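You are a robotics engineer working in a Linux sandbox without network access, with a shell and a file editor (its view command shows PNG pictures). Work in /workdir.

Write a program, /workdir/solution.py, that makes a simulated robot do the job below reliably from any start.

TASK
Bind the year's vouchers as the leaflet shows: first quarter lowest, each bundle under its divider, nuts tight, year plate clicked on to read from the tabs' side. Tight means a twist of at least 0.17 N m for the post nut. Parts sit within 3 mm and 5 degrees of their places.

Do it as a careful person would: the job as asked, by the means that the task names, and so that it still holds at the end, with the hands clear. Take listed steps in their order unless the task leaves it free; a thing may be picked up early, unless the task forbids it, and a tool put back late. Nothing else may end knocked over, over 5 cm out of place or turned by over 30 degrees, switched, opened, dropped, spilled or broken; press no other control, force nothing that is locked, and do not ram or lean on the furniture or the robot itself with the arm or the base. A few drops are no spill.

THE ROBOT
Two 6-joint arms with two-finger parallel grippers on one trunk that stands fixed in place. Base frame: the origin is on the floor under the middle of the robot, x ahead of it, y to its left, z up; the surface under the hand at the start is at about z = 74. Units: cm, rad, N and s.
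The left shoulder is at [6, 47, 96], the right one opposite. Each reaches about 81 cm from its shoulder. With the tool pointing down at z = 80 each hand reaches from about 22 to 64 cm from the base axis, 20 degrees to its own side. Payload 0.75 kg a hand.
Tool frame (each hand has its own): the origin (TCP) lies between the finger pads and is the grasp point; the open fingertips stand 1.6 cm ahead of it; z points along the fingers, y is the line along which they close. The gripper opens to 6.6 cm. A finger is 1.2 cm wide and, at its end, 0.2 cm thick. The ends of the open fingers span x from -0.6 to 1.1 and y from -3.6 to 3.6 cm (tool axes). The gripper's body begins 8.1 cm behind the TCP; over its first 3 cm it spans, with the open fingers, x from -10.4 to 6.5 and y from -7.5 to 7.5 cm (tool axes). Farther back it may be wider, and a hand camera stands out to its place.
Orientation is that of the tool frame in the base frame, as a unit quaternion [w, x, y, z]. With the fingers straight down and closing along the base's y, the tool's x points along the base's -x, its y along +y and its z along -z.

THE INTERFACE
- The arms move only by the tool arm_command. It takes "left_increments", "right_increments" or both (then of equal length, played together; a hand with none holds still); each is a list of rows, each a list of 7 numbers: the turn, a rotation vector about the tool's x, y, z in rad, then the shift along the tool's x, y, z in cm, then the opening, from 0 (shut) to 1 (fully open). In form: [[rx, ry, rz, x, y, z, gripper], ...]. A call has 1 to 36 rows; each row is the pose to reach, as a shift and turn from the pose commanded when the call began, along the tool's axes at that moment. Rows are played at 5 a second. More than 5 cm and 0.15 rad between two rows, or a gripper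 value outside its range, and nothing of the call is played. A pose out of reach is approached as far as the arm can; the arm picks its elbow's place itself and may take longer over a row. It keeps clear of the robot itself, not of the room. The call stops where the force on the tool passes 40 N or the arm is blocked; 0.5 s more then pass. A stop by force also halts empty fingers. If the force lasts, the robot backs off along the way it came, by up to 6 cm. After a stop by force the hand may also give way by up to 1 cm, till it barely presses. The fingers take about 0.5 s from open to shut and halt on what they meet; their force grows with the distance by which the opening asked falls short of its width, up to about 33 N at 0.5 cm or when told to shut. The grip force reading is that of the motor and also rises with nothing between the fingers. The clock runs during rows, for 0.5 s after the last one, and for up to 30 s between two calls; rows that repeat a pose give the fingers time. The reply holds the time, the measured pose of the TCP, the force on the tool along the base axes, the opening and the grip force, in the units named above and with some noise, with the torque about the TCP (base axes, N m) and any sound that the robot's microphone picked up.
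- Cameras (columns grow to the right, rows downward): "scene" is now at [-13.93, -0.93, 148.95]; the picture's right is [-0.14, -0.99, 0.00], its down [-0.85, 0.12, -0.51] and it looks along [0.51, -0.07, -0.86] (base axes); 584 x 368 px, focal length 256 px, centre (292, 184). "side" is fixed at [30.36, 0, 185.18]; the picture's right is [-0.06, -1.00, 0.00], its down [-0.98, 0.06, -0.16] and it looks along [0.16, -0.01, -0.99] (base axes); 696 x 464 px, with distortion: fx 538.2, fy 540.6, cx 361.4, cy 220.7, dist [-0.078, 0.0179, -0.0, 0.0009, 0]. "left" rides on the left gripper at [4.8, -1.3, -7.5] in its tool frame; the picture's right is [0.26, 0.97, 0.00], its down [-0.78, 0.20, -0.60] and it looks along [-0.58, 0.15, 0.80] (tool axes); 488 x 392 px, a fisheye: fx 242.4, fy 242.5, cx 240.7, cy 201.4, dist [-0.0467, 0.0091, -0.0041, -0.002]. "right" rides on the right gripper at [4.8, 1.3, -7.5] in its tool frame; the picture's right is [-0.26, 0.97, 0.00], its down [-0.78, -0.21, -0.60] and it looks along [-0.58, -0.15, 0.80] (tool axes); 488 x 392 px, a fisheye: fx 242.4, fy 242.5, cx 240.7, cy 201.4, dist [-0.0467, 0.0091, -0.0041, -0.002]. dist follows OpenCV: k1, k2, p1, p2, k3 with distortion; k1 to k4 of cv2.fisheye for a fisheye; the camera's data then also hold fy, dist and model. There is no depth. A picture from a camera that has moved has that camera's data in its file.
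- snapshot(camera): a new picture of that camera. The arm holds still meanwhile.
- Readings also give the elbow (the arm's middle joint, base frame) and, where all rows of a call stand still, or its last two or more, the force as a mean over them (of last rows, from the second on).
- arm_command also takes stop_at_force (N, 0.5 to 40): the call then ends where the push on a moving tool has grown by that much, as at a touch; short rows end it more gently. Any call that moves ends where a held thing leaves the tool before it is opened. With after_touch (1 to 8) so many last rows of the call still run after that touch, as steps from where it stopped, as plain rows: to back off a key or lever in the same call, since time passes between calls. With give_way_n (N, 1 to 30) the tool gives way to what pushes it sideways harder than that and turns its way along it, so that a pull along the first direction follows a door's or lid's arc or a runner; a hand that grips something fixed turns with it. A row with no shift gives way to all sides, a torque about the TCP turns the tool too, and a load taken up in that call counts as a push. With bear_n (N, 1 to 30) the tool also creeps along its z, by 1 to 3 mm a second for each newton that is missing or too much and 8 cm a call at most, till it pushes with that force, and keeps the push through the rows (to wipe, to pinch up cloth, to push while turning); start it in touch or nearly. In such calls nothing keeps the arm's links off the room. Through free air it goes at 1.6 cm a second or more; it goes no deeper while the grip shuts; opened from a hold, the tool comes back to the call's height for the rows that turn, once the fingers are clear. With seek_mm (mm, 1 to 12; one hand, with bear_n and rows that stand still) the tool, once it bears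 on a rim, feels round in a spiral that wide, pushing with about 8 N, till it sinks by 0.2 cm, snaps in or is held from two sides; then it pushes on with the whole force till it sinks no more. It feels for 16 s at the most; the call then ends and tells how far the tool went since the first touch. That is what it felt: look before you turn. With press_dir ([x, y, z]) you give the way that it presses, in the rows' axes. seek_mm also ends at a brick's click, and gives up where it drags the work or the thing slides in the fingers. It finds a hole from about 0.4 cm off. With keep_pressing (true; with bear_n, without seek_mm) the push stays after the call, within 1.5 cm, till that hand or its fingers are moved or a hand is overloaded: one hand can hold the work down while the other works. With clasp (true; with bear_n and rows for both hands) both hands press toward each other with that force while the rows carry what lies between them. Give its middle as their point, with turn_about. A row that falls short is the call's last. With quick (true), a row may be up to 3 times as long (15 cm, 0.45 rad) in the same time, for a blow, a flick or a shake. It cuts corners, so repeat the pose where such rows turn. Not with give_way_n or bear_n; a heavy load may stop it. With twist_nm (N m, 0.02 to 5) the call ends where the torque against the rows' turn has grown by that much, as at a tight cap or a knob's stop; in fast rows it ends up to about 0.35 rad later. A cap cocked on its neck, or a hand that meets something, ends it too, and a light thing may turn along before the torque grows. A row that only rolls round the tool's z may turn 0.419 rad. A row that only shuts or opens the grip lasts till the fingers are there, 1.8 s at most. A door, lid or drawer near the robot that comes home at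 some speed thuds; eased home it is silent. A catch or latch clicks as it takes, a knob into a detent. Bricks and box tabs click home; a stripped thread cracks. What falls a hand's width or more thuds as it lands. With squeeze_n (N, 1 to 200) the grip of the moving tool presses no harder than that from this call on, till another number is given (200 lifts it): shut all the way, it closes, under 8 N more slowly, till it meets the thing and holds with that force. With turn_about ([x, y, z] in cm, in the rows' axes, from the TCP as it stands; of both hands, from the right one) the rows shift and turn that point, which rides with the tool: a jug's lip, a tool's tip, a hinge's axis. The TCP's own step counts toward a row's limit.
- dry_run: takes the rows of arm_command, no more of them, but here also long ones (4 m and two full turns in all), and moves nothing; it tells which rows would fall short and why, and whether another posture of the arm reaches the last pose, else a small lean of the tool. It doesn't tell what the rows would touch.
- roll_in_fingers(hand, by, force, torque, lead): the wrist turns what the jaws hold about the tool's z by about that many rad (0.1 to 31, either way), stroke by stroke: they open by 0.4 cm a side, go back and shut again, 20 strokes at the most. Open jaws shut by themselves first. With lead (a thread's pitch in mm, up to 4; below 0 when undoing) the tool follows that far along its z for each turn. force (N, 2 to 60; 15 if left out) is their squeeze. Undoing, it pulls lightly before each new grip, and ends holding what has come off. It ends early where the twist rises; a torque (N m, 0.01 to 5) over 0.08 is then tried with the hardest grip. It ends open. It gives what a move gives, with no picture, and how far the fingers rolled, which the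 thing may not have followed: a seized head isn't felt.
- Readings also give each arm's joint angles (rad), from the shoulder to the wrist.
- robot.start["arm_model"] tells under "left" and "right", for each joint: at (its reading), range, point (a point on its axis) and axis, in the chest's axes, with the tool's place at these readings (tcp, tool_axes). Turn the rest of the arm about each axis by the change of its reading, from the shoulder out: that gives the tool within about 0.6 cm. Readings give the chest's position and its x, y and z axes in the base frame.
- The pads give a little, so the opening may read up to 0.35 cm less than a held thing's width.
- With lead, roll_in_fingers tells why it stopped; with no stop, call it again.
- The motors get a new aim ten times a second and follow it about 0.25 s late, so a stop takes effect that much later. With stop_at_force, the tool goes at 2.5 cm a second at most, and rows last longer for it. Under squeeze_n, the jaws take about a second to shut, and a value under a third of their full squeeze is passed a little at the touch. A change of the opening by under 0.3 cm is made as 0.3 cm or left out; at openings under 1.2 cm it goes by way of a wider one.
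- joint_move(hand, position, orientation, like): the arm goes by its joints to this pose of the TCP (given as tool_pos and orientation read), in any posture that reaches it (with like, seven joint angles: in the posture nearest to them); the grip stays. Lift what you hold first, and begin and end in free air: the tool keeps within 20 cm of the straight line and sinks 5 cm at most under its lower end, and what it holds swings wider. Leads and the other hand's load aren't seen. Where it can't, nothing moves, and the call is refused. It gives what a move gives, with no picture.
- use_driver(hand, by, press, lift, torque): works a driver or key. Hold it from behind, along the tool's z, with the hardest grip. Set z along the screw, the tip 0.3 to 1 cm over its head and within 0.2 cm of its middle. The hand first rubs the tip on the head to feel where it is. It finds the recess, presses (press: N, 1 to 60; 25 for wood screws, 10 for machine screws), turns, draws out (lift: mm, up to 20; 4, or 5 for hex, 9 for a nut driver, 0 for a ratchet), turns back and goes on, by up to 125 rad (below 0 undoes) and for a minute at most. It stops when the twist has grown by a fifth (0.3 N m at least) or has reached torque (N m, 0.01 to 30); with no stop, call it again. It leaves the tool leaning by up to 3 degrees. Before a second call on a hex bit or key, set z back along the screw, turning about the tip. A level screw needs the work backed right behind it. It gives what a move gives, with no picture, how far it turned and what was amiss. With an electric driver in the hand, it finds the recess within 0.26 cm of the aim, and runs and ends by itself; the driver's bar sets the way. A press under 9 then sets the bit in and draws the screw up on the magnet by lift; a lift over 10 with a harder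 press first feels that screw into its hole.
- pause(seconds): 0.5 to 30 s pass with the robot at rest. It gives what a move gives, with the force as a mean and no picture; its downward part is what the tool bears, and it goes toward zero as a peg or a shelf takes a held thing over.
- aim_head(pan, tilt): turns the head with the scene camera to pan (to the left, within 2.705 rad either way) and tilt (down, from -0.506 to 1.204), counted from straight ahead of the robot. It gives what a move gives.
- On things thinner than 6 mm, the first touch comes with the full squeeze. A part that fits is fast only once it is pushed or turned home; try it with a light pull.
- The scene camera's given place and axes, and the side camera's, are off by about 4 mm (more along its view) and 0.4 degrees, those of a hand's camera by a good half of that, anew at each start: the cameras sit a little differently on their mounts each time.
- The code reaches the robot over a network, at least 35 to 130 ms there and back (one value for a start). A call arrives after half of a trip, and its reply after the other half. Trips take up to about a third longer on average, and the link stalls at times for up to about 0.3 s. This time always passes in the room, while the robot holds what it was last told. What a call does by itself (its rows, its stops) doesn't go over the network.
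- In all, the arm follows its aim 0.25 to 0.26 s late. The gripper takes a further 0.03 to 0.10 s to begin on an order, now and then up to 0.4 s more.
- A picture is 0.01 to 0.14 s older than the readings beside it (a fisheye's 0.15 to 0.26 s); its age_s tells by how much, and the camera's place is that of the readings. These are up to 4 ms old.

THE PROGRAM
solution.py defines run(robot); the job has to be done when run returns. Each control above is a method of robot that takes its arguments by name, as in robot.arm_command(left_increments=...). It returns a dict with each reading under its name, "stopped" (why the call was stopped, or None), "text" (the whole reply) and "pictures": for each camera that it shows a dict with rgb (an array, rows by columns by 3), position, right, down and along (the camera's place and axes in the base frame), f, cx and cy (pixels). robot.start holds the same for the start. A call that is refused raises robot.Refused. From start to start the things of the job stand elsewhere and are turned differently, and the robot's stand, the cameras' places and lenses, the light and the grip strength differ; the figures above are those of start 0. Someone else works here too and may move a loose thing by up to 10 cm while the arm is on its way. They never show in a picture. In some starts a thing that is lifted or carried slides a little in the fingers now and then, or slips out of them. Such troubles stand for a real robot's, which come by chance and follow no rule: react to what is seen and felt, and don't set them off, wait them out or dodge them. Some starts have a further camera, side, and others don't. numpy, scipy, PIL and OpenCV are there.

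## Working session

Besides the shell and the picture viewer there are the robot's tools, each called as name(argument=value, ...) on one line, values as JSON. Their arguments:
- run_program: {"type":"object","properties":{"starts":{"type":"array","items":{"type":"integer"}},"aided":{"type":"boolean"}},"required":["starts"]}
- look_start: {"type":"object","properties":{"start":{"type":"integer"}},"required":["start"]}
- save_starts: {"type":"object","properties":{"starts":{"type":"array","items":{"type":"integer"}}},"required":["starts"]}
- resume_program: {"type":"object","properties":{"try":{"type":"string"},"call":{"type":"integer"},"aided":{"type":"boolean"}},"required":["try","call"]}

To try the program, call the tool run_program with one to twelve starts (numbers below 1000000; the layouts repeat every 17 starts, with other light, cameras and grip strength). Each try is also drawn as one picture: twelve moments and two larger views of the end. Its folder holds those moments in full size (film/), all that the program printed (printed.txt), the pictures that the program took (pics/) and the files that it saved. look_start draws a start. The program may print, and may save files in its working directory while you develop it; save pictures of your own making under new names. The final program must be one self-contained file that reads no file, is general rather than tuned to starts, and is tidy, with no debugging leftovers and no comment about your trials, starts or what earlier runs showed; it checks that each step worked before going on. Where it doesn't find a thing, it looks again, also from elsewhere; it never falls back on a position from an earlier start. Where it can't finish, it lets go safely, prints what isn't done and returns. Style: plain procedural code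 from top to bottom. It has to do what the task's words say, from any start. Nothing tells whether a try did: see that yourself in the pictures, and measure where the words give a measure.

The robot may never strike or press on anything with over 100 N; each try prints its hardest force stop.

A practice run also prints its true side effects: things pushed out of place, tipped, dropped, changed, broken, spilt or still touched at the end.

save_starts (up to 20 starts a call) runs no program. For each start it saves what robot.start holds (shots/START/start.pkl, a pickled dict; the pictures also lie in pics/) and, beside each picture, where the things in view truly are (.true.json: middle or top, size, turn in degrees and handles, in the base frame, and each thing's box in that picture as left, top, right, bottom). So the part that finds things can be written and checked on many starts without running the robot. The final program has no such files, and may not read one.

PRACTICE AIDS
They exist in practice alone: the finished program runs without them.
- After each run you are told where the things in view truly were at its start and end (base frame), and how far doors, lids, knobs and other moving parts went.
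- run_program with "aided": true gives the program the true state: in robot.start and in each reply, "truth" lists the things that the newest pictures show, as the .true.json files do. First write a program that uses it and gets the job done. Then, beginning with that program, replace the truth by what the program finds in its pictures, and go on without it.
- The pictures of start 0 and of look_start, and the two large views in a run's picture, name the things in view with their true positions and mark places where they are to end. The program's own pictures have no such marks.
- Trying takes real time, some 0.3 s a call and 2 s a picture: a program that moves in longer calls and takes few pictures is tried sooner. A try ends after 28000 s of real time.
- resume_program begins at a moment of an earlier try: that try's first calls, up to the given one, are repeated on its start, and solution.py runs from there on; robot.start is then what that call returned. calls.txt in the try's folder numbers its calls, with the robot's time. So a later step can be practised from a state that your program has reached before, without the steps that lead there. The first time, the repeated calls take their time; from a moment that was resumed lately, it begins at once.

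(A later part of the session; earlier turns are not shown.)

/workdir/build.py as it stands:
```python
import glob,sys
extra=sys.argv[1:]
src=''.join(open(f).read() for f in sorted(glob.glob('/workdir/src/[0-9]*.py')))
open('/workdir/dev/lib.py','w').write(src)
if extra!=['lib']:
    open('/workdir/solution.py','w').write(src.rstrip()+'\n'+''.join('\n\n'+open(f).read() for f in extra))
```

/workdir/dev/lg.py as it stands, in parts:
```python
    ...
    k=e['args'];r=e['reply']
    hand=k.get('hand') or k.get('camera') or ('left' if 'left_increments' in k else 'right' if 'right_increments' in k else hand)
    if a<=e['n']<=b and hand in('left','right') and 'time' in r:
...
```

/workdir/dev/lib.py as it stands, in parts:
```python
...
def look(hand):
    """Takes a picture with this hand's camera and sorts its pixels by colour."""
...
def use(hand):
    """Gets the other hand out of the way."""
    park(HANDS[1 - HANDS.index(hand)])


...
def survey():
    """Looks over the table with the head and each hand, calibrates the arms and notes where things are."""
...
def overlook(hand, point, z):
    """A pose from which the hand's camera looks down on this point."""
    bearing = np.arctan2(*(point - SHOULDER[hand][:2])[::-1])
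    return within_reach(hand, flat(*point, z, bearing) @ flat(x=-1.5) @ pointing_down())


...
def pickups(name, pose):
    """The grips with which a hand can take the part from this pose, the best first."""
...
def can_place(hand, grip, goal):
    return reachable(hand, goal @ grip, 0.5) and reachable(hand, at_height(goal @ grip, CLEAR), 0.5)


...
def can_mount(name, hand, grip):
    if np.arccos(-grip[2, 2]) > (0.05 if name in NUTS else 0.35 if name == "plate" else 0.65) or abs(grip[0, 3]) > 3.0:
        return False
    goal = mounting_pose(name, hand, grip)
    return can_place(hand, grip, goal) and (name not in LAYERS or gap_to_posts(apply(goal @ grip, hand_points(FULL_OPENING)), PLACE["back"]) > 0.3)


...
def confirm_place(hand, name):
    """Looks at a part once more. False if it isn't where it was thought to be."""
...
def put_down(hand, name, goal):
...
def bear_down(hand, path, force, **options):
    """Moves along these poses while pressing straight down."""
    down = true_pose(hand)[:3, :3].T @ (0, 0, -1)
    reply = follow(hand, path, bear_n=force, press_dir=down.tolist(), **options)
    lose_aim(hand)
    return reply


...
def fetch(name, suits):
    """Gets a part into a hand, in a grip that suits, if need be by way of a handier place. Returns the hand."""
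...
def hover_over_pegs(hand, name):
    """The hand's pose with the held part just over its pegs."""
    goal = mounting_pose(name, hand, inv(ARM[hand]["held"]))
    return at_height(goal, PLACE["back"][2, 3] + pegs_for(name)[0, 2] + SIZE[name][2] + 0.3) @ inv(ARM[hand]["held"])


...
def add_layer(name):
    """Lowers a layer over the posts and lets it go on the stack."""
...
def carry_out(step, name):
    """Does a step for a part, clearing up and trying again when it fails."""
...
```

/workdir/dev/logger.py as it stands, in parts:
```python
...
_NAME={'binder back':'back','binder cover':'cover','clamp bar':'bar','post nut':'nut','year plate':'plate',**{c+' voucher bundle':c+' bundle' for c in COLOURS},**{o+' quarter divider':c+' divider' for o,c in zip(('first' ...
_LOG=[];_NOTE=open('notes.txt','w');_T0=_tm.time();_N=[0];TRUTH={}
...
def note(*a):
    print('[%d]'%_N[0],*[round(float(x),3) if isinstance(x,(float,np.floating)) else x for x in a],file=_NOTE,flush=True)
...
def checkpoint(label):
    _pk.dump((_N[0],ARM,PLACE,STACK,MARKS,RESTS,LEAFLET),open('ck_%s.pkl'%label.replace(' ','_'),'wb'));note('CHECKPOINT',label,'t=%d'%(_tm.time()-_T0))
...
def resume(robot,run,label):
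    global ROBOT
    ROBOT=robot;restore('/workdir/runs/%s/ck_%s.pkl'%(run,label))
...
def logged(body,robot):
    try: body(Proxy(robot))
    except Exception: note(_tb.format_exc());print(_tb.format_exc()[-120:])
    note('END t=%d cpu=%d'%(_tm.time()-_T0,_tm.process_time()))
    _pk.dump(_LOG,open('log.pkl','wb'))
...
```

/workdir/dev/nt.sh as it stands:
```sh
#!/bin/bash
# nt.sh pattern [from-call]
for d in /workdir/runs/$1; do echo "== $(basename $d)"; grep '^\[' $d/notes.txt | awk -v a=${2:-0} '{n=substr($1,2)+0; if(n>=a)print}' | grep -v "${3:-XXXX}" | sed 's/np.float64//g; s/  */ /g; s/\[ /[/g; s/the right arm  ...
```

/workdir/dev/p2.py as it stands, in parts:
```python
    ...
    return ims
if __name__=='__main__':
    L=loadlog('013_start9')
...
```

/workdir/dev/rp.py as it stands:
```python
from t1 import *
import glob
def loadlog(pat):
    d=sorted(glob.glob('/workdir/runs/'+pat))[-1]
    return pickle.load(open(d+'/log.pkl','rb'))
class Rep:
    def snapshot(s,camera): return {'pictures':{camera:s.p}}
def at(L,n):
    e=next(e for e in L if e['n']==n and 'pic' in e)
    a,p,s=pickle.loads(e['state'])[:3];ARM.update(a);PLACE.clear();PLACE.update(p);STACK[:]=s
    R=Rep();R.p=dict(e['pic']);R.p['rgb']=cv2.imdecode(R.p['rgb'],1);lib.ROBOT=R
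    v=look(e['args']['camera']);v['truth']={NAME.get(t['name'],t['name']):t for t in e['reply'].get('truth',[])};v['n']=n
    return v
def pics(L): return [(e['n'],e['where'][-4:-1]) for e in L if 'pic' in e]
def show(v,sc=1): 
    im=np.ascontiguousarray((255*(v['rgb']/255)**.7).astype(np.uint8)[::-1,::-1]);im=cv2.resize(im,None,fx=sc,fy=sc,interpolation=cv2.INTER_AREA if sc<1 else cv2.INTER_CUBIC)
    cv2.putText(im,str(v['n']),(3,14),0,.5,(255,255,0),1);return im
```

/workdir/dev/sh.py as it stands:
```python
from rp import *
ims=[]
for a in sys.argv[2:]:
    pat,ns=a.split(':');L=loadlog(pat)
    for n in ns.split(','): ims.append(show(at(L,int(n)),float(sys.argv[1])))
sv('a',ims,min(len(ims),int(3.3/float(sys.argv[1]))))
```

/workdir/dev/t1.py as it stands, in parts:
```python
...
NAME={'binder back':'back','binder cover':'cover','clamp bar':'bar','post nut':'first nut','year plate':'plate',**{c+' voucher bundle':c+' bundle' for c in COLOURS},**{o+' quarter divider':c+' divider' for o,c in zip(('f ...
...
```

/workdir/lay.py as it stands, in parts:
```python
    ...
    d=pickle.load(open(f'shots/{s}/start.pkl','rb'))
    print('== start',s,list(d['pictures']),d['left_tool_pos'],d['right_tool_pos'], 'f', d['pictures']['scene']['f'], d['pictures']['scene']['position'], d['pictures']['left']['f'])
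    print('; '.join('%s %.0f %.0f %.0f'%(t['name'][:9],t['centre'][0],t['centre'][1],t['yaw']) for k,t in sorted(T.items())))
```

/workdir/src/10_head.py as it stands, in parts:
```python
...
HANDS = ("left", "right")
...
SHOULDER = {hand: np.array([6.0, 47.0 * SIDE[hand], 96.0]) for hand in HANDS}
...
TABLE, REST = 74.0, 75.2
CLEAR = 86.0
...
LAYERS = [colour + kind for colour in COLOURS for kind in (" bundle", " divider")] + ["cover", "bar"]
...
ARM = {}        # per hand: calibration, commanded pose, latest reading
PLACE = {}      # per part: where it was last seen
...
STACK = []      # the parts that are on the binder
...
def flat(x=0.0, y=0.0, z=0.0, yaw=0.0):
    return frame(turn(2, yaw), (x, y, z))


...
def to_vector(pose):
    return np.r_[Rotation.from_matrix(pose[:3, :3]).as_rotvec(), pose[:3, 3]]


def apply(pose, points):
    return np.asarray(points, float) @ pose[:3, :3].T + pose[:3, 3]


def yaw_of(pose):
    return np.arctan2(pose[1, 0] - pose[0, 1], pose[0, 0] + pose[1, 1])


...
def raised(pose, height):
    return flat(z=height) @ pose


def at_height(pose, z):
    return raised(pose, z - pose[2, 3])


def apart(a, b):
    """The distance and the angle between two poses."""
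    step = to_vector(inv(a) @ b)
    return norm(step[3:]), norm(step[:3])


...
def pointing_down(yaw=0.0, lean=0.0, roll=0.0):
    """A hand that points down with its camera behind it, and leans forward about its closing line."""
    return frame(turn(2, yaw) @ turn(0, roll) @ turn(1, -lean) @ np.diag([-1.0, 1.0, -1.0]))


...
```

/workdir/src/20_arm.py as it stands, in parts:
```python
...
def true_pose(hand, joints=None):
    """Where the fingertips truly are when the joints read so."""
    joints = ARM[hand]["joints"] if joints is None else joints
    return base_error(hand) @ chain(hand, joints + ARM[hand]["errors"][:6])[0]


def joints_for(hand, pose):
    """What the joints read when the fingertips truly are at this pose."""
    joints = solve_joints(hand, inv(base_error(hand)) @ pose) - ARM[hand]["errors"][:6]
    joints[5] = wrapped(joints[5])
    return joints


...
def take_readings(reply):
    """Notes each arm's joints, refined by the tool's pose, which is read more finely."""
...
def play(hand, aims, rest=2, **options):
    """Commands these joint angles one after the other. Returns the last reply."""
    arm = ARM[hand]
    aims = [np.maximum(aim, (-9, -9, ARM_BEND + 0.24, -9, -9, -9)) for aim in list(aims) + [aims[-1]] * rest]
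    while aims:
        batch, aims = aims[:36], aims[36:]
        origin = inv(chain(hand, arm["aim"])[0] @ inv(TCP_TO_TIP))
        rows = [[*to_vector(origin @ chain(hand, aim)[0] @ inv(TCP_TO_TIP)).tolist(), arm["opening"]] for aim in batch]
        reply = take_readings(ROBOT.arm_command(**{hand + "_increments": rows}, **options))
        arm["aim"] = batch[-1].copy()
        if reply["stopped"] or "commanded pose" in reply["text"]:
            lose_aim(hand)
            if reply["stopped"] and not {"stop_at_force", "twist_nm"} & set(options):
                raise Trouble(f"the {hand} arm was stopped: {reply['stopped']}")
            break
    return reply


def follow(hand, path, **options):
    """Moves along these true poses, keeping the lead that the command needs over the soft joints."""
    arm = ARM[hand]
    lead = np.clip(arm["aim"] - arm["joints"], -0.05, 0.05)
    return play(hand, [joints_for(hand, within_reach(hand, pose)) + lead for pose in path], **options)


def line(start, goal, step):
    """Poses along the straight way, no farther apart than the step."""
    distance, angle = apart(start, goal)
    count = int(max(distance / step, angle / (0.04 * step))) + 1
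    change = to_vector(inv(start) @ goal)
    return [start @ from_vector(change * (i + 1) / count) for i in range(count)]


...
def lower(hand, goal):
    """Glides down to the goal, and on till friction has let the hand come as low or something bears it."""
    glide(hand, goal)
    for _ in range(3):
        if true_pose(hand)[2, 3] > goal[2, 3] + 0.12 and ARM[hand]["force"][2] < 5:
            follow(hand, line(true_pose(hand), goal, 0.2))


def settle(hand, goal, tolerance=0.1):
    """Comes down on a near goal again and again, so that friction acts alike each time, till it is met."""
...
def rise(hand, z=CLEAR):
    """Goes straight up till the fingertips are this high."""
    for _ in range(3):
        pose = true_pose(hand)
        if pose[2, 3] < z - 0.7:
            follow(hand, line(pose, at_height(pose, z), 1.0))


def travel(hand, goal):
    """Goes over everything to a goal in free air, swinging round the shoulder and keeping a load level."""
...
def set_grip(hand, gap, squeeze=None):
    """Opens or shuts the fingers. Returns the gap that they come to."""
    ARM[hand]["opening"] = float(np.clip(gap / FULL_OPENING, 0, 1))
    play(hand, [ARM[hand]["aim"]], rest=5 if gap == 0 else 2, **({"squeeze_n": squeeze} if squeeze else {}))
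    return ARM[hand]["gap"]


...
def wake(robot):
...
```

```bash
cd /workdir; dev/nt.sh '027_*' 0 'pegs\|hover\| in \|down\|seated\|CHECKPOINT\|fast\|grip\|slow\|STOPPED arm_command.*twist\|DONE'
```

```text
== 027_start13
[49] take right back lean 0.00 off -0.4 True 5.97 [36.91 -12.52 74.5 -43.22 0. ]
[72] take right red bundle lean 0.00 off -0.4 True 5.62 [52.52 -52.1 75.12 -151.71 0. ]
[116] take left red divider lean 0.00 off -0.4 True 5.65 [41.11 14.97 75.45 -168.17 0. ]
[162] drag right yellow bundle [-13.92 5.58] [52.48 -8.3 75.4 -69.3 0. ]
[177] take right yellow bundle lean 0.30 off -0.4 True 5.63 [52.56 -8.34 75.41 -69.46 0. ]
[214] take left yellow divider lean 0.45 off 1.6 True 5.65 [64.83 10.1 75.42 163.67 0. ]
[242] take right green bundle lean 0.00 off 0.4 True 5.62 [63.02 -39.59 75. 13.55 0. ]
[273] take left green divider lean 0.00 off -1.5 True 5.63 [43.24 4.92 75.47 -168.19 0. ]
[306] take right blue bundle lean 0.00 off 0.4 True 5.63 [37.22 -31.15 75.3 -29.96 0. ]
[335] take left blue divider lean 0.00 off -0.4 True 5.65 [39.05 24.81 75.39 -168.3 0. ]
[368] take left cover lean 0.45 off -0.4 True 5.7 [67.63 19.72 75.6 163.74 0. ]
[399] take left bar lean 0.45 off -0.4 True 1.52 [69.64 26.66 75.7 163.8 0. ]
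[430] take right first nut lean 0.00 off 0.0 True 2.4 [51.77 -37.2 75.31 -0. 0. ]
[607] locate second nut [55.24 -26.86 75.3 0. 0. ]
[607] take right second nut lean 0.00 off 0.0 False 6.59 [55.24 -26.86 75.3 0. 0. ]
[620] take right second nut lean 0.00 off 0.0 True 2.35 [55.23 -26.89 75.29 0. 0. ]
[749] drag right plate [-6.56 -3.64] [67.4 -56.27 74.89 -45.82 0. ]
[763] take right plate lean 0.30 off 0.4 True 1.94 [67.43 -56.24 74.89 -45.79 0. ]
[819] Traceback (most recent call last):
[837] END t=2454 cpu=44
== 027_start22
[45] take right back lean 0.00 off -0.4 True 5.97 [44.06 -2.44 74.45 162.21 0. ]
[67] take right red bundle lean 0.00 off -0.4 True 5.62 [44.64 -40.87 75.09 171.43 0. ]
[98] take left red divider lean 0.00 off -0.4 True 5.65 [41.23 23.56 75.5 170. 0. ]
[110] locate red divider [22.83 -3.41 74.86 94.82 14.93]
[110] RECOVER the red divider can't be taken
[118] locate red divider [22.81 -3.41 74.87 94.79 15.47]
[118] RECOVER the red divider can't be taken
[126] locate red divider [22.8 -3.39 74.88 94.72 15.35]
[140] drag left red divider [-0.2 9. ] [22.2 -1.6 74.28 89.51 0. ]
[140] RECOVER the red divider can't be taken
[151] locate red divider [22.33 -1.73 74.11 89.63 0. ]
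[151] RECOVER the red divider can't be taken
[159] locate red divider [22.36 -1.76 74.11 89.65 0. ]
[159] RECOVER the red divider can't be taken
[167] locate red divider [22.36 -1.73 74.09 89.6 0. ]
[167] RECOVER the red divider can't be taken
[167] Traceback (most recent call last):
[173] END t=273 cpu=22
== 027_start34
[45] take right back lean 0.00 off -0.4 True 5.97 [48.2 -8.98 74.46 -87.66 0. ]
[59] locate back [26.53 -1.45 75.72 90.7 0. ]
[59] RECOVER the binder is not where it was put
[64] locate back [26.54 -1.48 75.7 90.7 0. ]
[77] take right back lean 0.00 off 0.4 True 5.97 [26.58 -1.47 75.25 90.06 5.8 ]
[99] take right red bundle lean 0.00 off 0.4 True 5.61 [42.41 -38.07 75.13 47.03 0. ]
[130] RECOVER the place for the red bundle can't be made out
[146] locate red bundle [31.82 -24.16 75.09 6.79 0. ]
[158] take right red bundle lean 0.00 off 0.4 True 5.61 [31.83 -24.14 75.1 6.69 0. ]
[179] RECOVER the red bundle is not seen on the stack
[208] locate red bundle [25.81 -1.31 76.48 87.3 5.95]
[221] take right red bundle lean 0.00 off 0.4 True 5.61 [25.79 -1.29 76.42 87.23 6.54]
[242] RECOVER the place for the red bundle can't be made out
[253] locate red bundle [29.22 -10.43 76.93 57.59 14.76]
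[266] take right red bundle lean 0.00 off -1.6 True 5.61 [29.27 -10.4 76.96 57.43 15.06]
[288] RECOVER the place for the red bundle can't be made out
[304] locate red bundle [47.07 -12.05 75.08 74.77 0. ]
[314] take right red bundle lean 0.00 off 0.4 True 5.61 [47.08 -12.03 75.14 74.49 0. ]
[336] RECOVER the place for the red bundle can't be made out
[341] Traceback (most recent call last):
[349] END t=513 cpu=30
```

```bash
cd /workdir; dev/nt.sh '027_start13' 760 'XXX' | cut -c1-170| head -40; dev/nt.sh '027_start22' 98 | head -12;  cd dev; python3 lg.py 027_start22 96 108 | cut -c1-200; python3 - <<'E'
from rp import *
L=loadlog('027_start34');v=at(L,[n for n,w in pics(L) if n>36][0])
for n,p in PLACE.items(): print(n,p[:3,3],round(np.degrees(yaw_of(p))),end='; ')
print([n for n,w in pics(L) if n<70])
E
```

```text
== 027_start13
[763] take right plate lean 0.30 off 0.4 True 1.94 [67.43 -56.24 74.89 -45.79 0. ]
[766] pegs plate 0 [0.96 0.85 1. 0.57 0.22] [-0.07 -0.42 -1.28 -0. ]
[771] hover 0.067 0.002 0.054
[774] STOPPED arm_command stopped in row 5 (right hand): it sank and bears again, or is held from two sides
[774] RECOVER stopped in row 5 (right hand): it sank and bears again, or is held from two sides
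[781] STOPPED arm_command stopped in row 8 (right hand): the force on the tool passed its limit at 42 N (the readings are from after the stop)
[781] put_down TROUBLE stopped in row 8 (right hand): the force on the tool passed its limit at 42 N (the readings are from after the stop)
[781] RECOVER stopped in row 8 (right hand): the force on the tool passed its limit at 42 N (the readings are from after the stop)
[789] STOPPED arm_command stopped in row 2 (right hand): the force on the tool passed its limit at 59 N (the readings are from after the stop)
[789] put_down TROUBLE stopped in row 2 (right hand): the force on the tool passed its limit at 59 N (the readings are from after the stop)
[789] RECOVER stopped in row 2 (right hand): the force on the tool passed its limit at 59 N (the readings are from after the stop)
[796] STOPPED arm_command stopped in row 8 (right hand): the force on the tool passed its limit at 45 N (the readings are from after the stop)
[796] put_down TROUBLE stopped in row 8 (right hand): the force on the tool passed its limit at 45 N (the readings are from after the stop)
[796] RECOVER stopped in row 8 (right hand): the force on the tool passed its limit at 45 N (the readings are from after the stop)
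[804] STOPPED arm_command stopped in row 2 (right hand): the force on the tool passed its limit at 54 N (the readings are from after the stop)
[804] put_down TROUBLE stopped in row 2 (right hand): the force on the tool passed its limit at 54 N (the readings are from after the stop)
[804] RECOVER stopped in row 2 (right hand): the force on the tool passed its limit at 54 N (the readings are from after the stop)
[812] STOPPED arm_command stopped in row 3 (right hand): the force on the tool passed its limit at 58 N (the readings are from after the stop)
[812] put_down TROUBLE stopped in row 3 (right hand): the force on the tool passed its limit at 58 N (the readings are from after the stop)
[812] RECOVER stopped in row 3 (right hand): the force on the tool passed its limit at 58 N (the readings are from after the stop)
[819] STOPPED arm_command stopped in row 8 (right hand): the force on the tool passed its limit at 44 N (the readings are from after the stop)
[819] put_down TROUBLE stopped in row 8 (right hand): the force on the tool passed its limit at 44 N (the readings are from after the stop)
[819] RECOVER stopped in row 8 (right hand): the force on the tool passed its limit at 44 N (the readings are from after the stop)
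[819] Traceback (most recent call last):
[826] STOPPED arm_command stopped in row 8 (right hand): the force on the tool passed its limit at 46 N (the readings are from after the stop)
[826] put_down TROUBLE stopped in row 8 (right hand): the force on the tool passed its limit at 46 N (the readings are from after the stop)
[833] STOPPED arm_command stopped in row 8 (right hand): the force on the tool passed its limit at 46 N (the readings are from after the stop)
[833] put_down TROUBLE stopped in row 8 (right hand): the force on the tool passed its limit at 46 N (the readings are from after the stop)
[837] END t=2454 cpu=44
== 027_start22
[98] take left red divider lean 0.00 off -0.4 True 5.65 [41.23 23.56 75.5 170. 0. ]
[99] STOPPED arm_command stopped in row 20 (left hand): the held thing left the tool
[99] RECOVER stopped in row 20 (left hand): the held thing left the tool
[107] seated red divider [-16.51 -0.92 4.96 -15.52 64.63 -8.3 ]
[110] locate red divider [22.83 -3.41 74.86 94.82 14.93]
[110] RECOVER the red divider can't be taken
[115] seated red divider None
[118] locate red divider [22.81 -3.41 74.87 94.79 15.47]
[118] RECOVER the red divider can't be taken
[123] seated red divider [-16.54 -0.59 4.96 -15.04 64.32 -8.37]
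[126] locate red divider [22.8 -3.39 74.88 94.72 15.35]
96 l arm_comm take/set_grip 6 [-0.  0.  0.  0.] {'squeeze_n': 10} t212/168 [41.66 23.14 76.3 ] F [0.8 0.  5.1] Tz -0.04 gap 5.65 9.6 
97 l arm_comm take/rise/follow 14 [  0.3   -0.77 -11.34   0.  ]  t215/172 [40.93 23.3  86.38] F [ 0.   1.4 -3.2] Tz -0.01 gap 5.65 9.0 
98 l arm_comm take/rise/follow 4 [ 0.08 -0.08 -1.28  0.  ]  t217/174 [40.96 23.27 87.61] F [-0.1 -0.5 -3.2] Tz 0.01 gap 5.65 9.1 
99 l arm_comm aim_at_pegs/travel/follow 27 [ 20.71 -33.93   2.67   0.  ]  t222/179 [19.12 -4.66 88.36] F [ 0.4 -2.1 -0.2] Tz 0.01 gap 3.58 0.2 stopped in row 20 (left hand): the held thing left the to
100 l arm_comm recover/free_hands/set_grip 3 [-0.    0.   -0.    0.82]  t223/180 [19.15 -4.59 88.36] F [ 0.6 -0.6  0. ] Tz -0.02 gap 5.35 0.0 
101 r arm_comm recover/free_hands/set_grip 3 [ 0. -0. -0.  1.]  t224/181 [ 30.02 -47.67  96.39] F [1.3 0.2 1. ] Tz 0.04 gap 6.6 0.0 
102 l joint_mo use/park/travel/regain_aim    t225/181 [19.11 -4.48 87.98] F [0.1 0.8 0.3] Tz 0.04 gap 5.35 0.0 
103 l arm_comm park/travel/follow 36 [48.23 17.01 -9.85  0.82]  t233/185 [30.66 45.56 95.28] F [ 3.4  0.4 -0.4] Tz 0.03 gap 5.35 0.1 
104 l arm_comm park/travel/follow 5 [ 0.42  0.44 -0.15  0.82]  t235/186 [30.28 46.05 95.34] F [ 2.5 -0.2 -0.2] Tz 0.0 gap 5.35 0.0 
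105 r arm_comm recover/hand_over/set_grip 3 [ 0. -0. -0.  1.]  t236/187 [ 29.99 -47.67  96.36] F [ 0.4  0.6 -0.1] Tz -0.03 gap 6.6 0.1 
106 r arm_comm hand_over/travel/follow 36 [ 2.31 44.86  5.32  1.  ]  t244/191 [28.74 -3.65 88.15] F [-2.1 -6.3 -0.2] Tz 0.0 gap 6.6 0.0 
108 r arm_comm locate/set_grip 3 [0. 0. 0. 1.]  t245/193 [28.75 -3.62 88.16] F [-2.2 -5.1 -0.4] Tz -0.01 gap 6.6 0.0 
yellow bundle [61.69 -5.4  75.4 ] 169; yellow divider [64.73 10.87 75.43] -178; red divider [42.4  15.66 75.42] 177; cover [64.38 21.   75.61] -178; back [48.18 -9.03 74.41] -88; blue divider [43.01 25.85 75.37] 177; green divider [41.85  5.37 75.36] 177; bar [64.17 27.57 75.7 ] 1; red bundle [ 42.33 -38.08  75.08] 47; blue bundle [33.83 -9.93 75.28] -41; green bundle [ 62.08 -24.2   75.03] 75; plate [ 66.61 -48.33  74.9 ] 35; first nut [ 60.99 -45.47  75.3 ] 0; second nut [ 48.76 -23.74  75.3 ] 0; [6, 8, 10, 12, 14, 16, 18, 20, 23, 25, 27, 29, 31, 33, 35, 38, 40, 48, 55, 59, 64, 67, 69]
```

```bash
cd /workdir/dev; python3 sh.py 1.1 027_start34:55,59 027_start22:107; python3 lg.py 027_start13 772 782 x| cut -c1-220 | grep -v '^ *\[\]'; python3 - <<'E'
from rp import *
L=loadlog('027_start34')
for e in L:
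    if e['n'] in (48,55): print([ (t['centre'],t['yaw'],t['tilt']) for t in e['reply']['truth'] if t['name']=='binder back'])
E
grep -a put_down ../runs/027_start34/notes.txt | head -2
```

```text
772 r arm_comm add_plate/set_on_stud/set_grip 6 [ 0.  0. -0.  0.] {'squeeze_n': 200} t1622/2005 [28.97 -1.8  82.82] F [0.9 1.1 1.3] Tz -0.03 gap 1.9 33.1 
773 r arm_comm add_plate/set_on_stud/follow 5 [0.14 0.01 0.48 0.  ]  t1623/2008 [29.06 -1.72 82.54] F [-0.5  0.2  5.3] Tz 0.05 gap 1.9 32.8 
774 r arm_comm set_on_stud/bear_down/follow 5 [ 0. -0.  0.  0.] {'bear_n': 12, 'seek_mm': 4} t1637/2074 [28.87 -1.98 82.04] F [ 0.2 -1.  -0.6] Tz 0.05 gap 1.9 32.5 stopped in row 5 (right hand): it sank and bears again, 
     ['the right tool went since the first touch: [-0.18, -0.27, -0.47]', 'heard: snap', 'stopped in row 5 (right hand): it sank and bears again, or is held from two sides; the commanded pose is now the measured one']
775 l arm_comm recover/free_hands/set_grip 3 [-0. -0. -0.  1.]  t1638/2079 [29.93 46.92 96.33] F [0.8 0.2 0.3] Tz 0.01 gap 6.59 0.1 
776 r arm_comm free_hands/rise/follow 8 [-1.41 -0.08 -5.06  0.  ]  t1640/2088 [28.39 -2.82 84.61] F [  0.4   0.9 -12.6] Tz -0.04 gap 1.9 33.0 
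777 r arm_comm free_hands/rise/follow 5 [-0.6   0.02 -2.67  0.  ]  t1642/2095 [28.38 -2.79 87.38] F [ -0.1   0.8 -11.9] Tz -0.01 gap 1.9 33.0 
778 r joint_mo put_down/travel/regain_aim    t1643/2099 [28.24 -3.24 86.37] F [ 0.1  0.5 -6.5] Tz -0.03 gap 1.9 33.1 
779 r arm_comm put_down/travel/follow 15 [  5.22 -12.6   -2.32   0.  ]  t1646/2113 [40.2  -9.63 86.32] F [-0.5 -0.2 -8.8] Tz 0.04 gap 1.9 33.5 
781 r arm_comm put_down/follow 8 [1.65 0.06 7.86 0.  ]  t1649/2124 [40.83 -8.78 82.06] F [-1.7 -1.9  6.1] Tz 0.02 gap 1.9 32.7 stopped in row 8 (right hand): the force on the tool passed its limit 
     ['stops so far: 1, the hardest at 42 N', 'stopped in row 8 (right hand): the force on the tool passed its limit at 42 N (the readings are from after the stop); the commanded pose is now the measured one']
782 l arm_comm recover/free_hands/set_grip 3 [-0. -0. -0.  1.]  t1650/2132 [29.93 46.92 96.33] F [-0.3  0.3  0.4] Tz -0.01 gap 6.59 0.1 
     ['stops so far: 1, the hardest at 42 N']
[([27.0, -1.5, 90.6], 90.0, 1)]
[([26.4, -1.3, 78.9], 89.0, 7)]
[54] put_down right back [26.5 -1.5 74.4 90.   0. ]
[85] put_down right back [26.5 -1.5 74.4 90.   0. ]
```

View /workdir/pics/a.png

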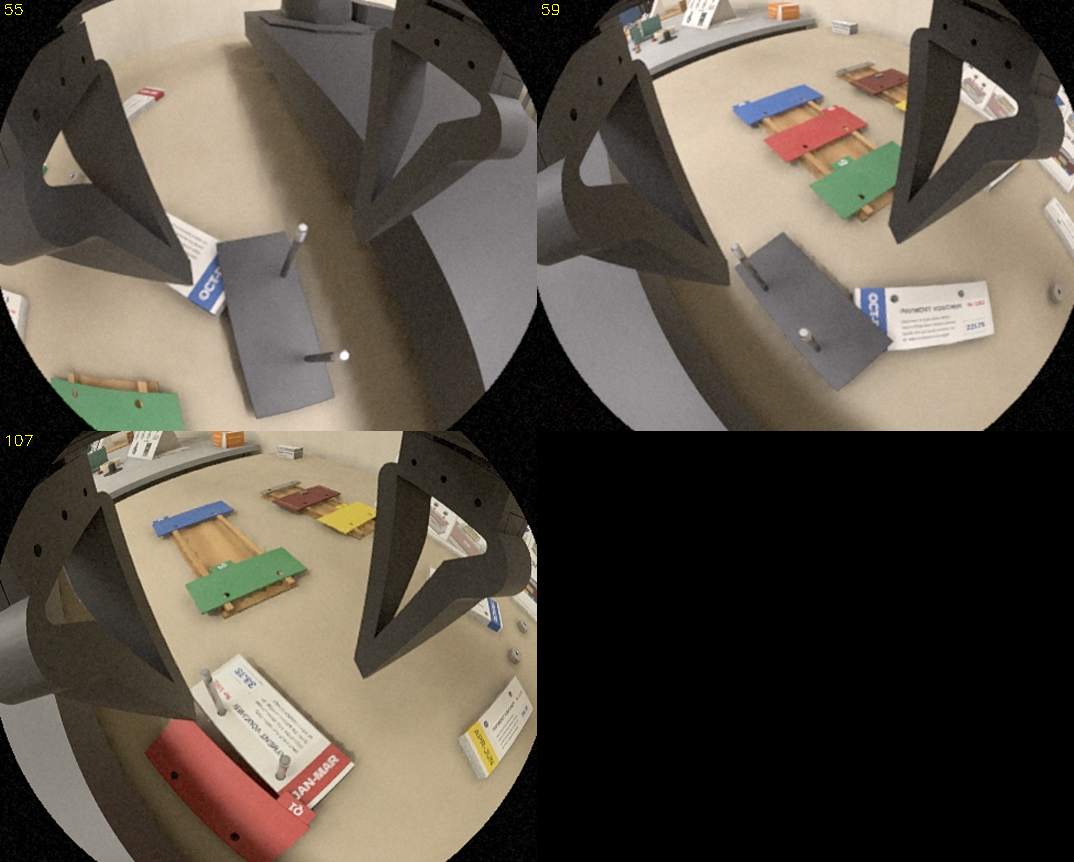

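```bash
cd /workdir/dev; cat > slips.py <<'E'
# per carry: how the true part pose sits in the hand at each picture
from rp import *
for run in sys.argv[1:]:
  L=loadlog(run);print('==',run);last=None;t=0;line=[]
  for e in L:
    r=e['reply'];t=r.get('time',t)
    if 'left the tool' in (r.get('stopped') or ''):
        h='left' if 'left hand' in r['stopped'] else 'right'
        print('  LEFT n%d t%.0f'%(e['n'],t),r['stopped'][:20],e['where'][-5:-2],np.array(r[h+'_tool_pos']),r.get('heard'))
    elif r.get('heard'): print('  heard n%d'%e['n'],r['heard'])
    if 'pic' in e and e['args']['camera']!='scene':
        a,p,s=pickle.loads(e['state'])[:3];h=e['args']['camera']
        if 'held' in a[h]:
            H=a[h]['held']
            if last is not None and last[0]==h and abs(last[2]-a[h]['held gap'])<1e-9 and e['n']-last[3]<25:
                d=to_vector(H@inv(last[1]))
                if apart(H,last[1])[0]>.15 or apart(H,last[1])[1]>.05: print('  slid before n%d t%.0f gap %.2f'%(last[3],last[4],last[2]),(H-last[1])[:3,3],np.degrees(d[:3]).round(0))
            last=(h,H,a[h]['held gap'],e['n'],t)
        else: last=None
E
python3 slips.py 027_start13 027_start22 027_start34 014_start9 014_start2; python3 lg.py 027_start34 336 342 | cut -c1-200
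```

```text
== 027_start13
  slid before n126 t290 gap 5.65 [ 0.05 -0.04 -0.29] [6. 0. 1.]
  slid before n308 t689 gap 5.63 [ 0.04 -0.28 -0.  ] [-1. -0. -0.]
  slid before n401 t879 gap 1.52 [-0.   -0.1  -0.12] [ 4. -1. -2.]
  slid before n432 t943 gap 2.40 [-0.02 -0.14  0.06] [ 1.  0. -0.]
  slid before n766 t1610 gap 1.94 [-0.07 -0.11  0.09] [-1. -1. -1.]
  heard n774 snap
  slid before n780 t1646 gap 1.94 [0.   0.   0.01] [ 1. -3.  0.]
  heard n814 pop
  slid before n825 t1710 gap 1.94 [ 0.06 -0.01 -0.26] [ 0. -8. -0.]
== 027_start22
  slid before n69 t159 gap 5.62 [ 0.01 -0.23 -0.  ] [-0. -1. -0.]
  LEFT n99 t222 stopped in row 20 (l ['thread', 'aim_at_pegs', 'travel'] [19.12 -4.66 88.36] None
== 027_start34
  slid before n111 t238 gap 5.61 [-0.03 -0.01 -0.01] [-1.  4.  0.]
  slid before n113 t240 gap 5.61 [-0.03 -0.   -0.02] [-0.  4.  0.]
  slid before n118 t251 gap 5.61 [-0.03 -0.   -0.03] [-0.  4.  0.]
  slid before n126 t264 gap 5.61 [0.09 0.01 0.36] [ 1.  0. -0.]
  slid before n160 t331 gap 5.61 [ 0.01 -0.15 -0.05] [ 0. -0.  0.]
  slid before n232 t446 gap 5.61 [ 0.03  0.   -0.05] [ 0. -5.  0.]
  LEFT n244 t466 stopped in row 11 (r ['g', 'put_down', 'travel'] [ 30.4  -12.11  87.91] None
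  slid before n278 t521 gap 5.61 [ 0.05  0.01 -0.21] [-0. -5. -0.]
  slid before n326 t602 gap 5.61 [ 0.06 -0.   -0.05] [-0. -5. -0.]
  LEFT n341 t631 stopped in row 7 (ri ['g', 'put_down', 'settle'] [ 32.31 -23.85  76.56] None
== 014_start9
337 l arm_comm recover/free_hands/set_grip 3 [ 0. -0. -0.  1.]  t620/495 [30.27 47.11 95.94] F [ 0.7  0.6 -0.1] Tz 0.01 gap 6.6 0.0 
338 r arm_comm put_down/travel/follow 26 [ 24.36 -19.01   8.11   0.  ]  t626/500 [ 32.44 -24.18  87.69] F [ 3.4  3.2 -1.6] Tz 0.01 gap 5.61 23.2 
340 r arm_comm put_down/follow 9 [-0.64  0.49  9.71  0.  ]  t628/503 [ 32.66 -23.96  78.68] F [-0.1  0.7  0.6] Tz -0.03 gap 5.61 23.1 
341 r arm_comm put_down/settle/follow 7 [ 0.17 -0.06  2.42  0.  ]  t631/505 [ 32.31 -23.85  76.56] F [-0.4  0.7  0.2] Tz 0.01 gap 2.73 0.2 stopped in row 7 (right hand): the held thing left the tool; 
342 l arm_comm leave/free_hands/set_grip 3 [ 0. -0. -0.  1.]  t632/506 [30.27 47.11 95.94] F [ 0.1 -0.7 -0.3] Tz 0.01 gap 6.6 0.1 Traceback (most recent call last):
  File "/workdir/dev/slips.py", line 18, in <module>
    last=(h,H,a[h]['held gap'],e['n'],t)
              ~~~~^^^^^^^^^^^^
KeyError: 'held gap'
```

```bash
cd /workdir/dev; cat > inhand.py <<'E'
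# true height of the held part's top over the fingertips (cm) and its true tilt, call by call
from rp import *
def carries(run):
  L=loadlog(run);st=None;out=[];cur=None
  for i,e in enumerate(L):
    r=e['reply']
    if 'state' in e: st=pickle.loads(e['state'])[0]
    if st is None or 'time' not in r or 'left_tool_pos' not in r: continue
    ARM.update(st);take_readings(r)
    if e['call']=='arm_command' and e['where'][-4:-2]==['take','set_grip'] or e['where'][-3:-1]==['take','set_grip']:
        h='left' if 'left_increments' in e['args'] else 'right'
        if e['args'][h+'_increments'][0][6]==0:
            tips=true_pose(h)[:3,3];t=min(r['truth'],key=lambda t:norm(np.array(t['centre'][:2])-tips[:2])+9*(t['name'] not in NAME))
            cur=dict(h=h,name=t['name'],n=e['n'],t0=r['time'],rows=[]);out.append(cur)
    if cur:
        h=cur['h'];k=e['args'].get(h+'_increments')
        if k and k[0][6]>0: cur=None;continue
        T=true_pose(h);ts=[t for t in r['truth'] if t['name']==cur['name']]
        if ts:
            t=min(ts,key=lambda t:norm(np.array(t['centre'])-T[:3,3]))
            cur['rows'].append((r['time']-cur['t0'],apply(inv(T),t['centre']),t['tilt'],'left the' in (r.get('stopped') or '')))
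  return out
if __name__=='__main__':
 for run in sys.argv[1:]:
  print('==',run)
  for c in carries(run):
    R=c['rows'];s='';last=R[0]
    for x in R[1:]:
        if norm(x[1]-last[1])>.22 or abs(x[2]-last[2])>2 or x[3]: s+=' @%d:%s/%d%s'%(x[0],(x[1]-R[0][1]).round(1),x[2],'OUT'*x[3]);last=x
    print('n%d %s %ds'%(c['n'],NAME[c['name']],R[-1][0]),s.replace('  ',' ').replace('[ ','[')[:230])
E
python3 inhand.py 027_start34 027_start22 027_start13 014_start2 013_start2 013_start16
```

```text
== 027_start34
n43 back 21s  @12:[-0.4 0.2 0. ]/1 @20:[0. 0.2 0. ]/7
n75 back 13s  @7:[0. -0. -0.]/1 @11:[-0.1 -0. -0. ]/4 @13:[-0.3 0.  0. ]/7
n97 red bundle 79s  @20:[0.1 -0.1 0.1]/3 @50:[0. -0.1 -0. ]/6 @54:[0. -0.2 -0.1]/2 @59:[0.2 -0.1 0.3]/2 @73:[-0. -0.1 0.3]/0
n156 red bundle 34s  @10:[0.2 0. 0.1]/7 @12:[0.1 0.1 0.1]/1 @26:[0.1 0. 0. ]/11 @32:[0.2 0.1 -0. ]/7
n219 back 41s  @3:[-0.2 0.4 8.5]/7 @4:[-0.6 0.5 10.1]/7 @7:[2.9 6.9 14.4]/7 @9:[-0.5 -0.  8.9]/7 @11:[-0.1 0.1 8.4]/7 @13:[0.5 -0.  8.8]/7 @16:[0.2 0.2 8. ]/7 @18:[0.1 0.5 7. ]/11 @19:[-0.1 0.6 6.6]/13 @21:[-0.9 0.3 7.8]/13 @23:[-1.  0.3 10.1]/
n264 red bundle 49s  @8:[0.1 0. 0.2]/1 @23:[0.  0. -0.1]/7 @30:[-0. -0. -0.1]/2
n312 red bundle 53s  @23:[-0.1 -0.1 -0. ]/6 @30:[-0.2 -0.1 -0. ]/2 @52:[-0.4 -1.6 1.2]/0OUT @53:[-0.5 -2.9 1.2]/0
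== 027_start22
n43 back 16s  @3:[-0. 0. -0.]/3 @10:[-0.3 0.2 -0.1]/1
n65 red bundle 28s  @10:[-0.5 0.2 0. ]/0 @23:[-0.8 0.2 -1.3]/8
n96 red divider 10s  @10:[0.5 3.9 12.2]/16OUT
== 027_start13
n47 back 24s  @3:[-0. -0.1 -0. ]/3 @12:[0.5 -0.3 0.1]/2 @17:[0.2 -0.5 0. ]/1
n70 red bundle 59s  @12:[-0.3 -0.5 0. ]/0 @31:[-0.4 -0.5 0. ]/3 @48:[-0.3 -0.5 0.1]/0
n114 red divider 57s  @11:[-0.3 -0.3 0.1]/2 @27:[-0.3 -0.4 -0.2]/5 @34:[-0.3 -0.4 -0.2]/2 @51:[-0.2 -0.4 -0.7]/13 @57:[-0.2 -0.5 -0.8]/18
n175 yellow bundle 38s  @12:[0.3 -0.6 -0.1]/0 @16:[0.1 -0.7 -0.1]/0 @32:[0.1 -0.7 -0.1]/3 @38:[0.1 -0.7 -0.1]/0
n212 yellow divider 24s  @10:[-0.5 -0.2 0.2]/2
n240 green bundle 31s  @11:[-0.4 0.2 0. ]/2
n271 green divider 29s  @11:[-0.4 -0.5 0.1]/2
n304 blue bundle 30s  @11:[-0.4 0.5 0. ]/1
n333 blue divider 33s  @11:[-0.4 -0.5 0.1]/1
n366 cover 24s  @9:[-0.4 -0.2 0.3]/1
n397 bar 25s  @10:[-0.4 -0.2 0.3]/2 @12:[-0.3 -0.2 0.2]/5 @24:[-0.4 -0.2 0.3]/2
n428 first nut 27s  @11:[-0.1 0.2 0.1]/2
n618 first nut 24s 
n761 plate 136s  @3:[-0. 0. 0.]/3 @12:[-0.2 0.6 0.2]/1 @49:[-0.  0.4 0.1]/1 @102:[0.  0.5 -0. ]/4 @105:[0.1 0.5 -0.3]/9 @113:[0.1 0.5 -0.4]/5 @115:[0.2 0.4 -0.6]/2 @136:[0.2 0.2 -0.5]/10
== 014_start2
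n46 back 14s  @3:[0. 0. 0.]/3 @8:[-0.3 0.1 -0. ]/0
n67 red bundle 45s  @11:[0. 0.6 0.1]/1
n107 red divider 33s  @10:[0.8 0.7 0.1]/2 @22:[1.3 3.1 7. ]/162OUT @24:[0.9 4.5 10.1]/161 @25:[1.  4.5 11.5]/161 @26:[0.9 4.6 11.1]/161 @33:[9.5 -37.3 10.3]/161
== 013_start2
n47 back 14s  @3:[0. 0. 0.]/3 @8:[-0.2 0.1 -0. ]/0
n71 red bundle 1s  @1:[-0.2 -0.  3.6]/0OUT
== 013_start16
n45 back 2s  @2:[0.1 -0.2 4.6]/0OUT
```

```bash
cd /workdir; cat > dev/ed.py <<'E'
def sub(f,a,b):
    s=open('/workdir/src/'+f).read();assert s.count(a)>=1,(f,a);open('/workdir/src/'+f,'w').write(s.replace(a,b))
def cut(f,a,b,new):
    s=open('/workdir/src/'+f).read();i=s.index(a);j=len(s) if b is None else s.index(b,i);open('/workdir/src/'+f,'w').write(s[:i]+new+s[j:])
E
cd dev; python3 - <<'E'
from ed import *
sub('20_arm.py','{"stop_at_force", "twist_nm"}','{"seek_mm", "twist_nm"}')
E
cd ..; grep -a CHECKPOINT runs/027_start13/notes.txt | tr '\n' ' '; cat > dev/exp15.py <<'E'
def tnow(n):
    r=_LOG[-1]['reply'];return [(t['centre'],t['yaw'],t['tilt']) for t in r.get('truth',[]) if _NAME.get(t['name'])==n]
def body(robot):
    resume(robot,'027_start13','yellow_bundle');name='green divider'
    hand=fetch(name,lambda h,g:h=='left' and np.arccos(-g[2,2])<.1)
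    goal=flat(52,40,TABLE+.2,0.0)
    if not can_place(hand,inv(ARM[hand]['held']),goal): goal=goal@flat(yaw=np.pi)
    put_down(hand,name,goal);set_grip(hand,6.6);checkpoint('ontable')
    for lean,force,sq in ((0,4,10),(0,8,10),(0,0,10),(.3,6,10),(.45,6,10),(0,6,20),(0,6,33)):
        PLACE[name]=at_height(PLACE[name],TABLE+.2)
        gs=[flat(-1.1,0,0.48*np.sin(lean)-.2,yaw)@pointing_down(0,lean)@flat(x=-.4) for yaw in (0,np.pi)]
        grip=min(gs,key=lambda g:abs(joints_for(hand,PLACE[name]@g)[5]))
        travel(hand,at_height(PLACE[name]@grip,80));set_grip(hand,6.6);confirm_place(hand,name)
        g=at_height(PLACE[name],TABLE+.2)@grip
        settle(hand,raised(g,.8));lower(hand,g)
        if force:
            bear_down(hand,[true_pose(hand)]*5,force)
        z=true_pose(hand)[2,3];f=ARM[hand]['force']
        gap=set_grip(hand,0,sq)
        try:
            follow(hand,line(true_pose(hand),raised(true_pose(hand),4),1.0))
            T=true_pose(hand);t=tnow(name)
            note('pinch',lean,force,sq,z,f,gap,ARM[hand]['gap'],T[2,3],t)
            follow(hand,line(true_pose(hand),raised(g,.6),1.0))
        except Trouble as e: note('pinch lost',lean,force,sq,z,f,gap,tnow(name))
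        set_grip(hand,6.6);rise(hand,82)
def run(robot): logged(body,robot)
E
python3 build.py dev/logger.py dev/exp15.py
```

```text
[35] CHECKPOINT survey t=71 [59] CHECKPOINT back t=114 [105] CHECKPOINT red bundle t=188 [147] CHECKPOINT red divider t=281 [197] CHECKPOINT yellow bundle t=367 [230] CHECKPOINT yellow divider t=430 [260] CHECKPOINT green bundle t=475 [290] CHECKPOINT green divider t=541 [323] CHECKPOINT blue bundle t=595 [353] CHECKPOINT blue divider t=654 [384] CHECKPOINT cover t=713 [415] CHECKPOINT bar t=784 [597] CHECKPOINT first nut t=1499 [735] CHECKPOINT second nut t=1946 
```

resume_program(try="027_start13", call=197, aided=true)

```text
start 13: the program ran to its end; ended at 716 s after 136 calls; force stops 0; side effects: none; picture: runs/028_start13/film.png
truly, at the start (base frame, cm): binder back middle [36.5, -12.5, 78.1], turned -43.0 degrees; red voucher bundle middle [52.2, -52.0, 74.5], turned -152.0 degrees; first quarter divider middle [40.7, 15.4, 75.3], turned -168.0 degrees; yellow voucher bundle middle [65.1, -13.0, 74.7], turned -70.0 degrees; second quarter divider middle [64.6, 10.6, 75.3], turned 164.0 degrees; green voucher bundle middle [62.7, -39.5, 74.5], turned 14.0 degrees; third quarter divider middle [42.8, 5.4, 75.3], turned -168.0 degrees; blue voucher bundle middle [36.9, -31.2, 74.6], turned -30.0 degrees; fourth quarter divider middle [38.6, 25.4, 75.3], turned -168.0 degrees; binder cover middle [67.2, 19.7, 75.6], turned 164.0 degrees; clamp bar middle [69.2, 26.6, 75.4], turned 164.0 degrees; post nut middle [51.4, -37.2, 74.6], turned 129.0 degrees; post nut middle [54.9, -26.8, 74.6], turned 152.0 degrees; year plate middle [73.9, -53.2, 74.4], turned -46.0 degrees; long card rest middle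 [40.8, 14.9, 74.6], turned -78.0 degrees
truly, at the end (base frame, cm): binder back middle [27.4, -1.4, 78.1], turned 91.0 degrees; red voucher bundle middle [27.4, -1.4, 75.0], turned 91.0 degrees; first quarter divider middle [28.0, -1.4, 75.7], turned 91.0 degrees; yellow voucher bundle middle [27.5, -1.5, 76.5], turned 90.0 degrees; second quarter divider middle [64.6, 10.6, 75.3], turned 164.0 degrees; green voucher bundle middle [62.7, -39.5, 74.5], turned 14.0 degrees; third quarter divider middle [53.3, 39.8, 74.1], turned -179.0 degrees; blue voucher bundle middle [36.9, -31.2, 74.6], turned -30.0 degrees; fourth quarter divider middle [38.6, 25.4, 75.3], turned -168.0 degrees; binder cover middle [67.2, 19.7, 75.6], turned 164.0 degrees; clamp bar middle [69.2, 26.6, 75.4], turned 164.0 degrees; post nut middle [51.4, -37.2, 74.6], turned 129.0 degrees; post nut middle [54.9, -26.8, 74.6], turned 152.0 degrees; year plate middle [73.9, -53.2, 74.4], turned -46.0 degrees; short card rest middle [66.4, 16.8, 74.6], turned -106.0 degrees; long card rest middle [40.8, 14.9, 74.6], turned -78.0 degrees
```

```bash
cd /workdir; dev/nt.sh '028_*' ; dev/nt.sh 027_start13 106 | head -22
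```

```text
== 028_start13
[216] take left green divider lean 0.00 off -1.5 True 5.65 [43.24 4.95 75.46 -168.19 0. ]
[224] put_down left green divider [52. 40. 74.2 180. 0. ]
[225] CHECKPOINT ontable t=303
[235] pinch 0 4 10 74.133 [3. -1.1 5.3] 5.63 5.63 76.717 [([50.6, 40.6, 76.7], 180.0, 1)]
[252] pinch 0 8 10 74.102 [-5.6 2.9 11.9] 5.65 5.63 76.393 [([51.0, 40.5, 76.4], -180.0, 0)]
[268] pinch 0 0 10 74.104 [-0.5 -0.2 3.8] 5.63 5.63 76.708 [([51.5, 40.4, 76.7], 180.0, 1)]
[283] pinch 0.3 6 10 74.405 [-0.9 0.3 8.9] 5.63 5.63 76.895 [([51.3, 40.3, 76.6], -179.0, 1)]
[299] pinch 0.45 6 10 74.536 [-3.1 0.9 8.5] 5.63 5.63 77.291 [([51.8, 39.8, 76.9], -180.0, 0)]
[313] pinch 0 6 20 74.111 [-6.3 0.1 6.3] 5.62 5.62 76.616 [([51.9, 40.2, 76.6], -179.0, 1)]
[329] pinch 0 6 33 74.146 [-1. 0.6 9. ] 5.58 5.58 76.446 [([52.4, 40.0, 76.4], -179.0, 1)]
[333] END t=412 cpu=2
== 027_start13
[116] take left red divider lean 0.00 off -0.4 True 5.65 [41.11 14.97 75.45 -168.17 0. ]
[118] pegs red divider 0 [0.63 0.59 0.79 0.97] [0.7 -0.46 0.71 0.75]
[124] hover 0.026 0.006 0.038
[126] in 0.295 0.1 [-0.4 1.9 0.9] 0.412
[130] pegs red divider 1 [0.65 0.62 0.84 0.89] [-1.45 3.4 2.3 0.51]
[136] hover 0.027 0.003 0.057
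[138] in 0.005 0.001 [0.1 -0.3 2.5] 0.868
[142] down [0.3 0.8 8.6] [-0.05 -0.38 0.25 0.07 1.72 -13.24]
[147] seated red divider [0. 0. 0.5 1.63 0.4 2.7 ]
[147] DONE red divider ([28.0, -1.4, 75.7], 91.0, 0) ([27.4, -1.4, 78.1], 91.0, 0)
[147] CHECKPOINT red divider t=281
[162] drag right yellow bundle [-13.92 5.58] [52.48 -8.3 75.4 -69.3 0. ]
[177] take right yellow bundle lean 0.30 off -0.4 True 5.63 [52.56 -8.34 75.41 -69.46 0. ]
[180] pegs yellow bundle 0 [0.69 0.64 0.82 1. ] [-0.23 -1.43 -0.96 -1.05]
[186] hover 0.007 0.002 0.024
[188] in 0.004 0.001 [0. 2.3 0.8] 1.091
[192] down [1. 4.5 10.9] [-0.14 -0.33 0.26 -0.63 0.11 -0.03]
[197] seated yellow bundle [0. 0. -0.12 -0.24 -0.08 0.7 ]
[197] DONE yellow bundle ([27.5, -1.5, 76.5], 90.0, 0) ([27.4, -1.4, 78.1], 91.0, 0)
[197] CHECKPOINT yellow bundle t=367
[214] take left yellow divider lean 0.45 off 1.6 True 5.65 [64.83 10.1 75.42 163.67 0. ]
```

```bash
cd /workdir; cat > dev/exp16.py <<'E'
def tnow(n):
    r=_LOG[-1]['reply'];return [(t['centre'],t['yaw'],t['tilt']) for t in r.get('truth',[]) if _NAME.get(t['name'])==n.replace('first ','').replace('second ','')]
def shots(name,point):
    for hand in HANDS:
        if norm(point-SHOULDER[hand][:2])<64:
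            use(hand);set_grip(hand,6.6);travel(hand,overlook(hand,point,88));look(hand);note('shot',name,tnow(name),tnow('back'))
def body(robot):
    wake(robot);survey();rng=np.random.default_rng(int(PLACE['back'][0,3]*100));checkpoint('survey')
    carry_out(set_out_binder,'back')
    easy=[n for n in LAYERS if 'bundle' in n and any(can_mount(n,*o[:2]) for o in pickups(n,PLACE[n]))]
    mode=int(rng.integers(2))
    plan=[('drop','red divider'),('add',easy[0]),('drop','green divider'),('add',easy[1]),('drop','blue divider'),('drop',easy[-1]),('drop','cover'),('drop','bar')]
    if mode: plan=[('drop',easy[0]),('add',easy[1]),('drop','blue divider'),('drop',easy[-1]),('drop','cover')]
    plan+=[('air','first nut'),('air','second nut'),('air','plate')]
    for what,name in plan:
        try:
            if name in STACK: continue
            if name in LAYERS: LAYERS.remove(name);LAYERS.insert(len(STACK),name)
            if what=='add': add_layer(name);STACK.append(name);continue
            if what=='drop':
                hand=fetch(name,lambda h,g:can_mount(name,h,g))
                a=rng.uniform(0,6.28);g=flat(.4*np.cos(a),.4*np.sin(a),rng.uniform(.1,1.5))@hover_over_pegs(hand,name)
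                travel(hand,at_height(g,CLEAR));settle(hand,g,.25);point=PLACE['back'][:2,3]+[3,0]
            else:
                hand=fetch(name,lambda h,g:True);point=true_pose(hand)[:2,3]
            set_grip(hand,6.6);ARM[hand].pop('held');rise(hand)
            shots(name,point);PLACE.pop(name);checkpoint(name)
        except Trouble as e:
            note('TROUBLE',e)
            for h in HANDS: set_grip(h,6.6);ARM[h].pop('held',None);rise(h)
def run(robot): logged(body,robot)
E
python3 build.py dev/logger.py dev/exp16.py
```

```text
(no output)
```

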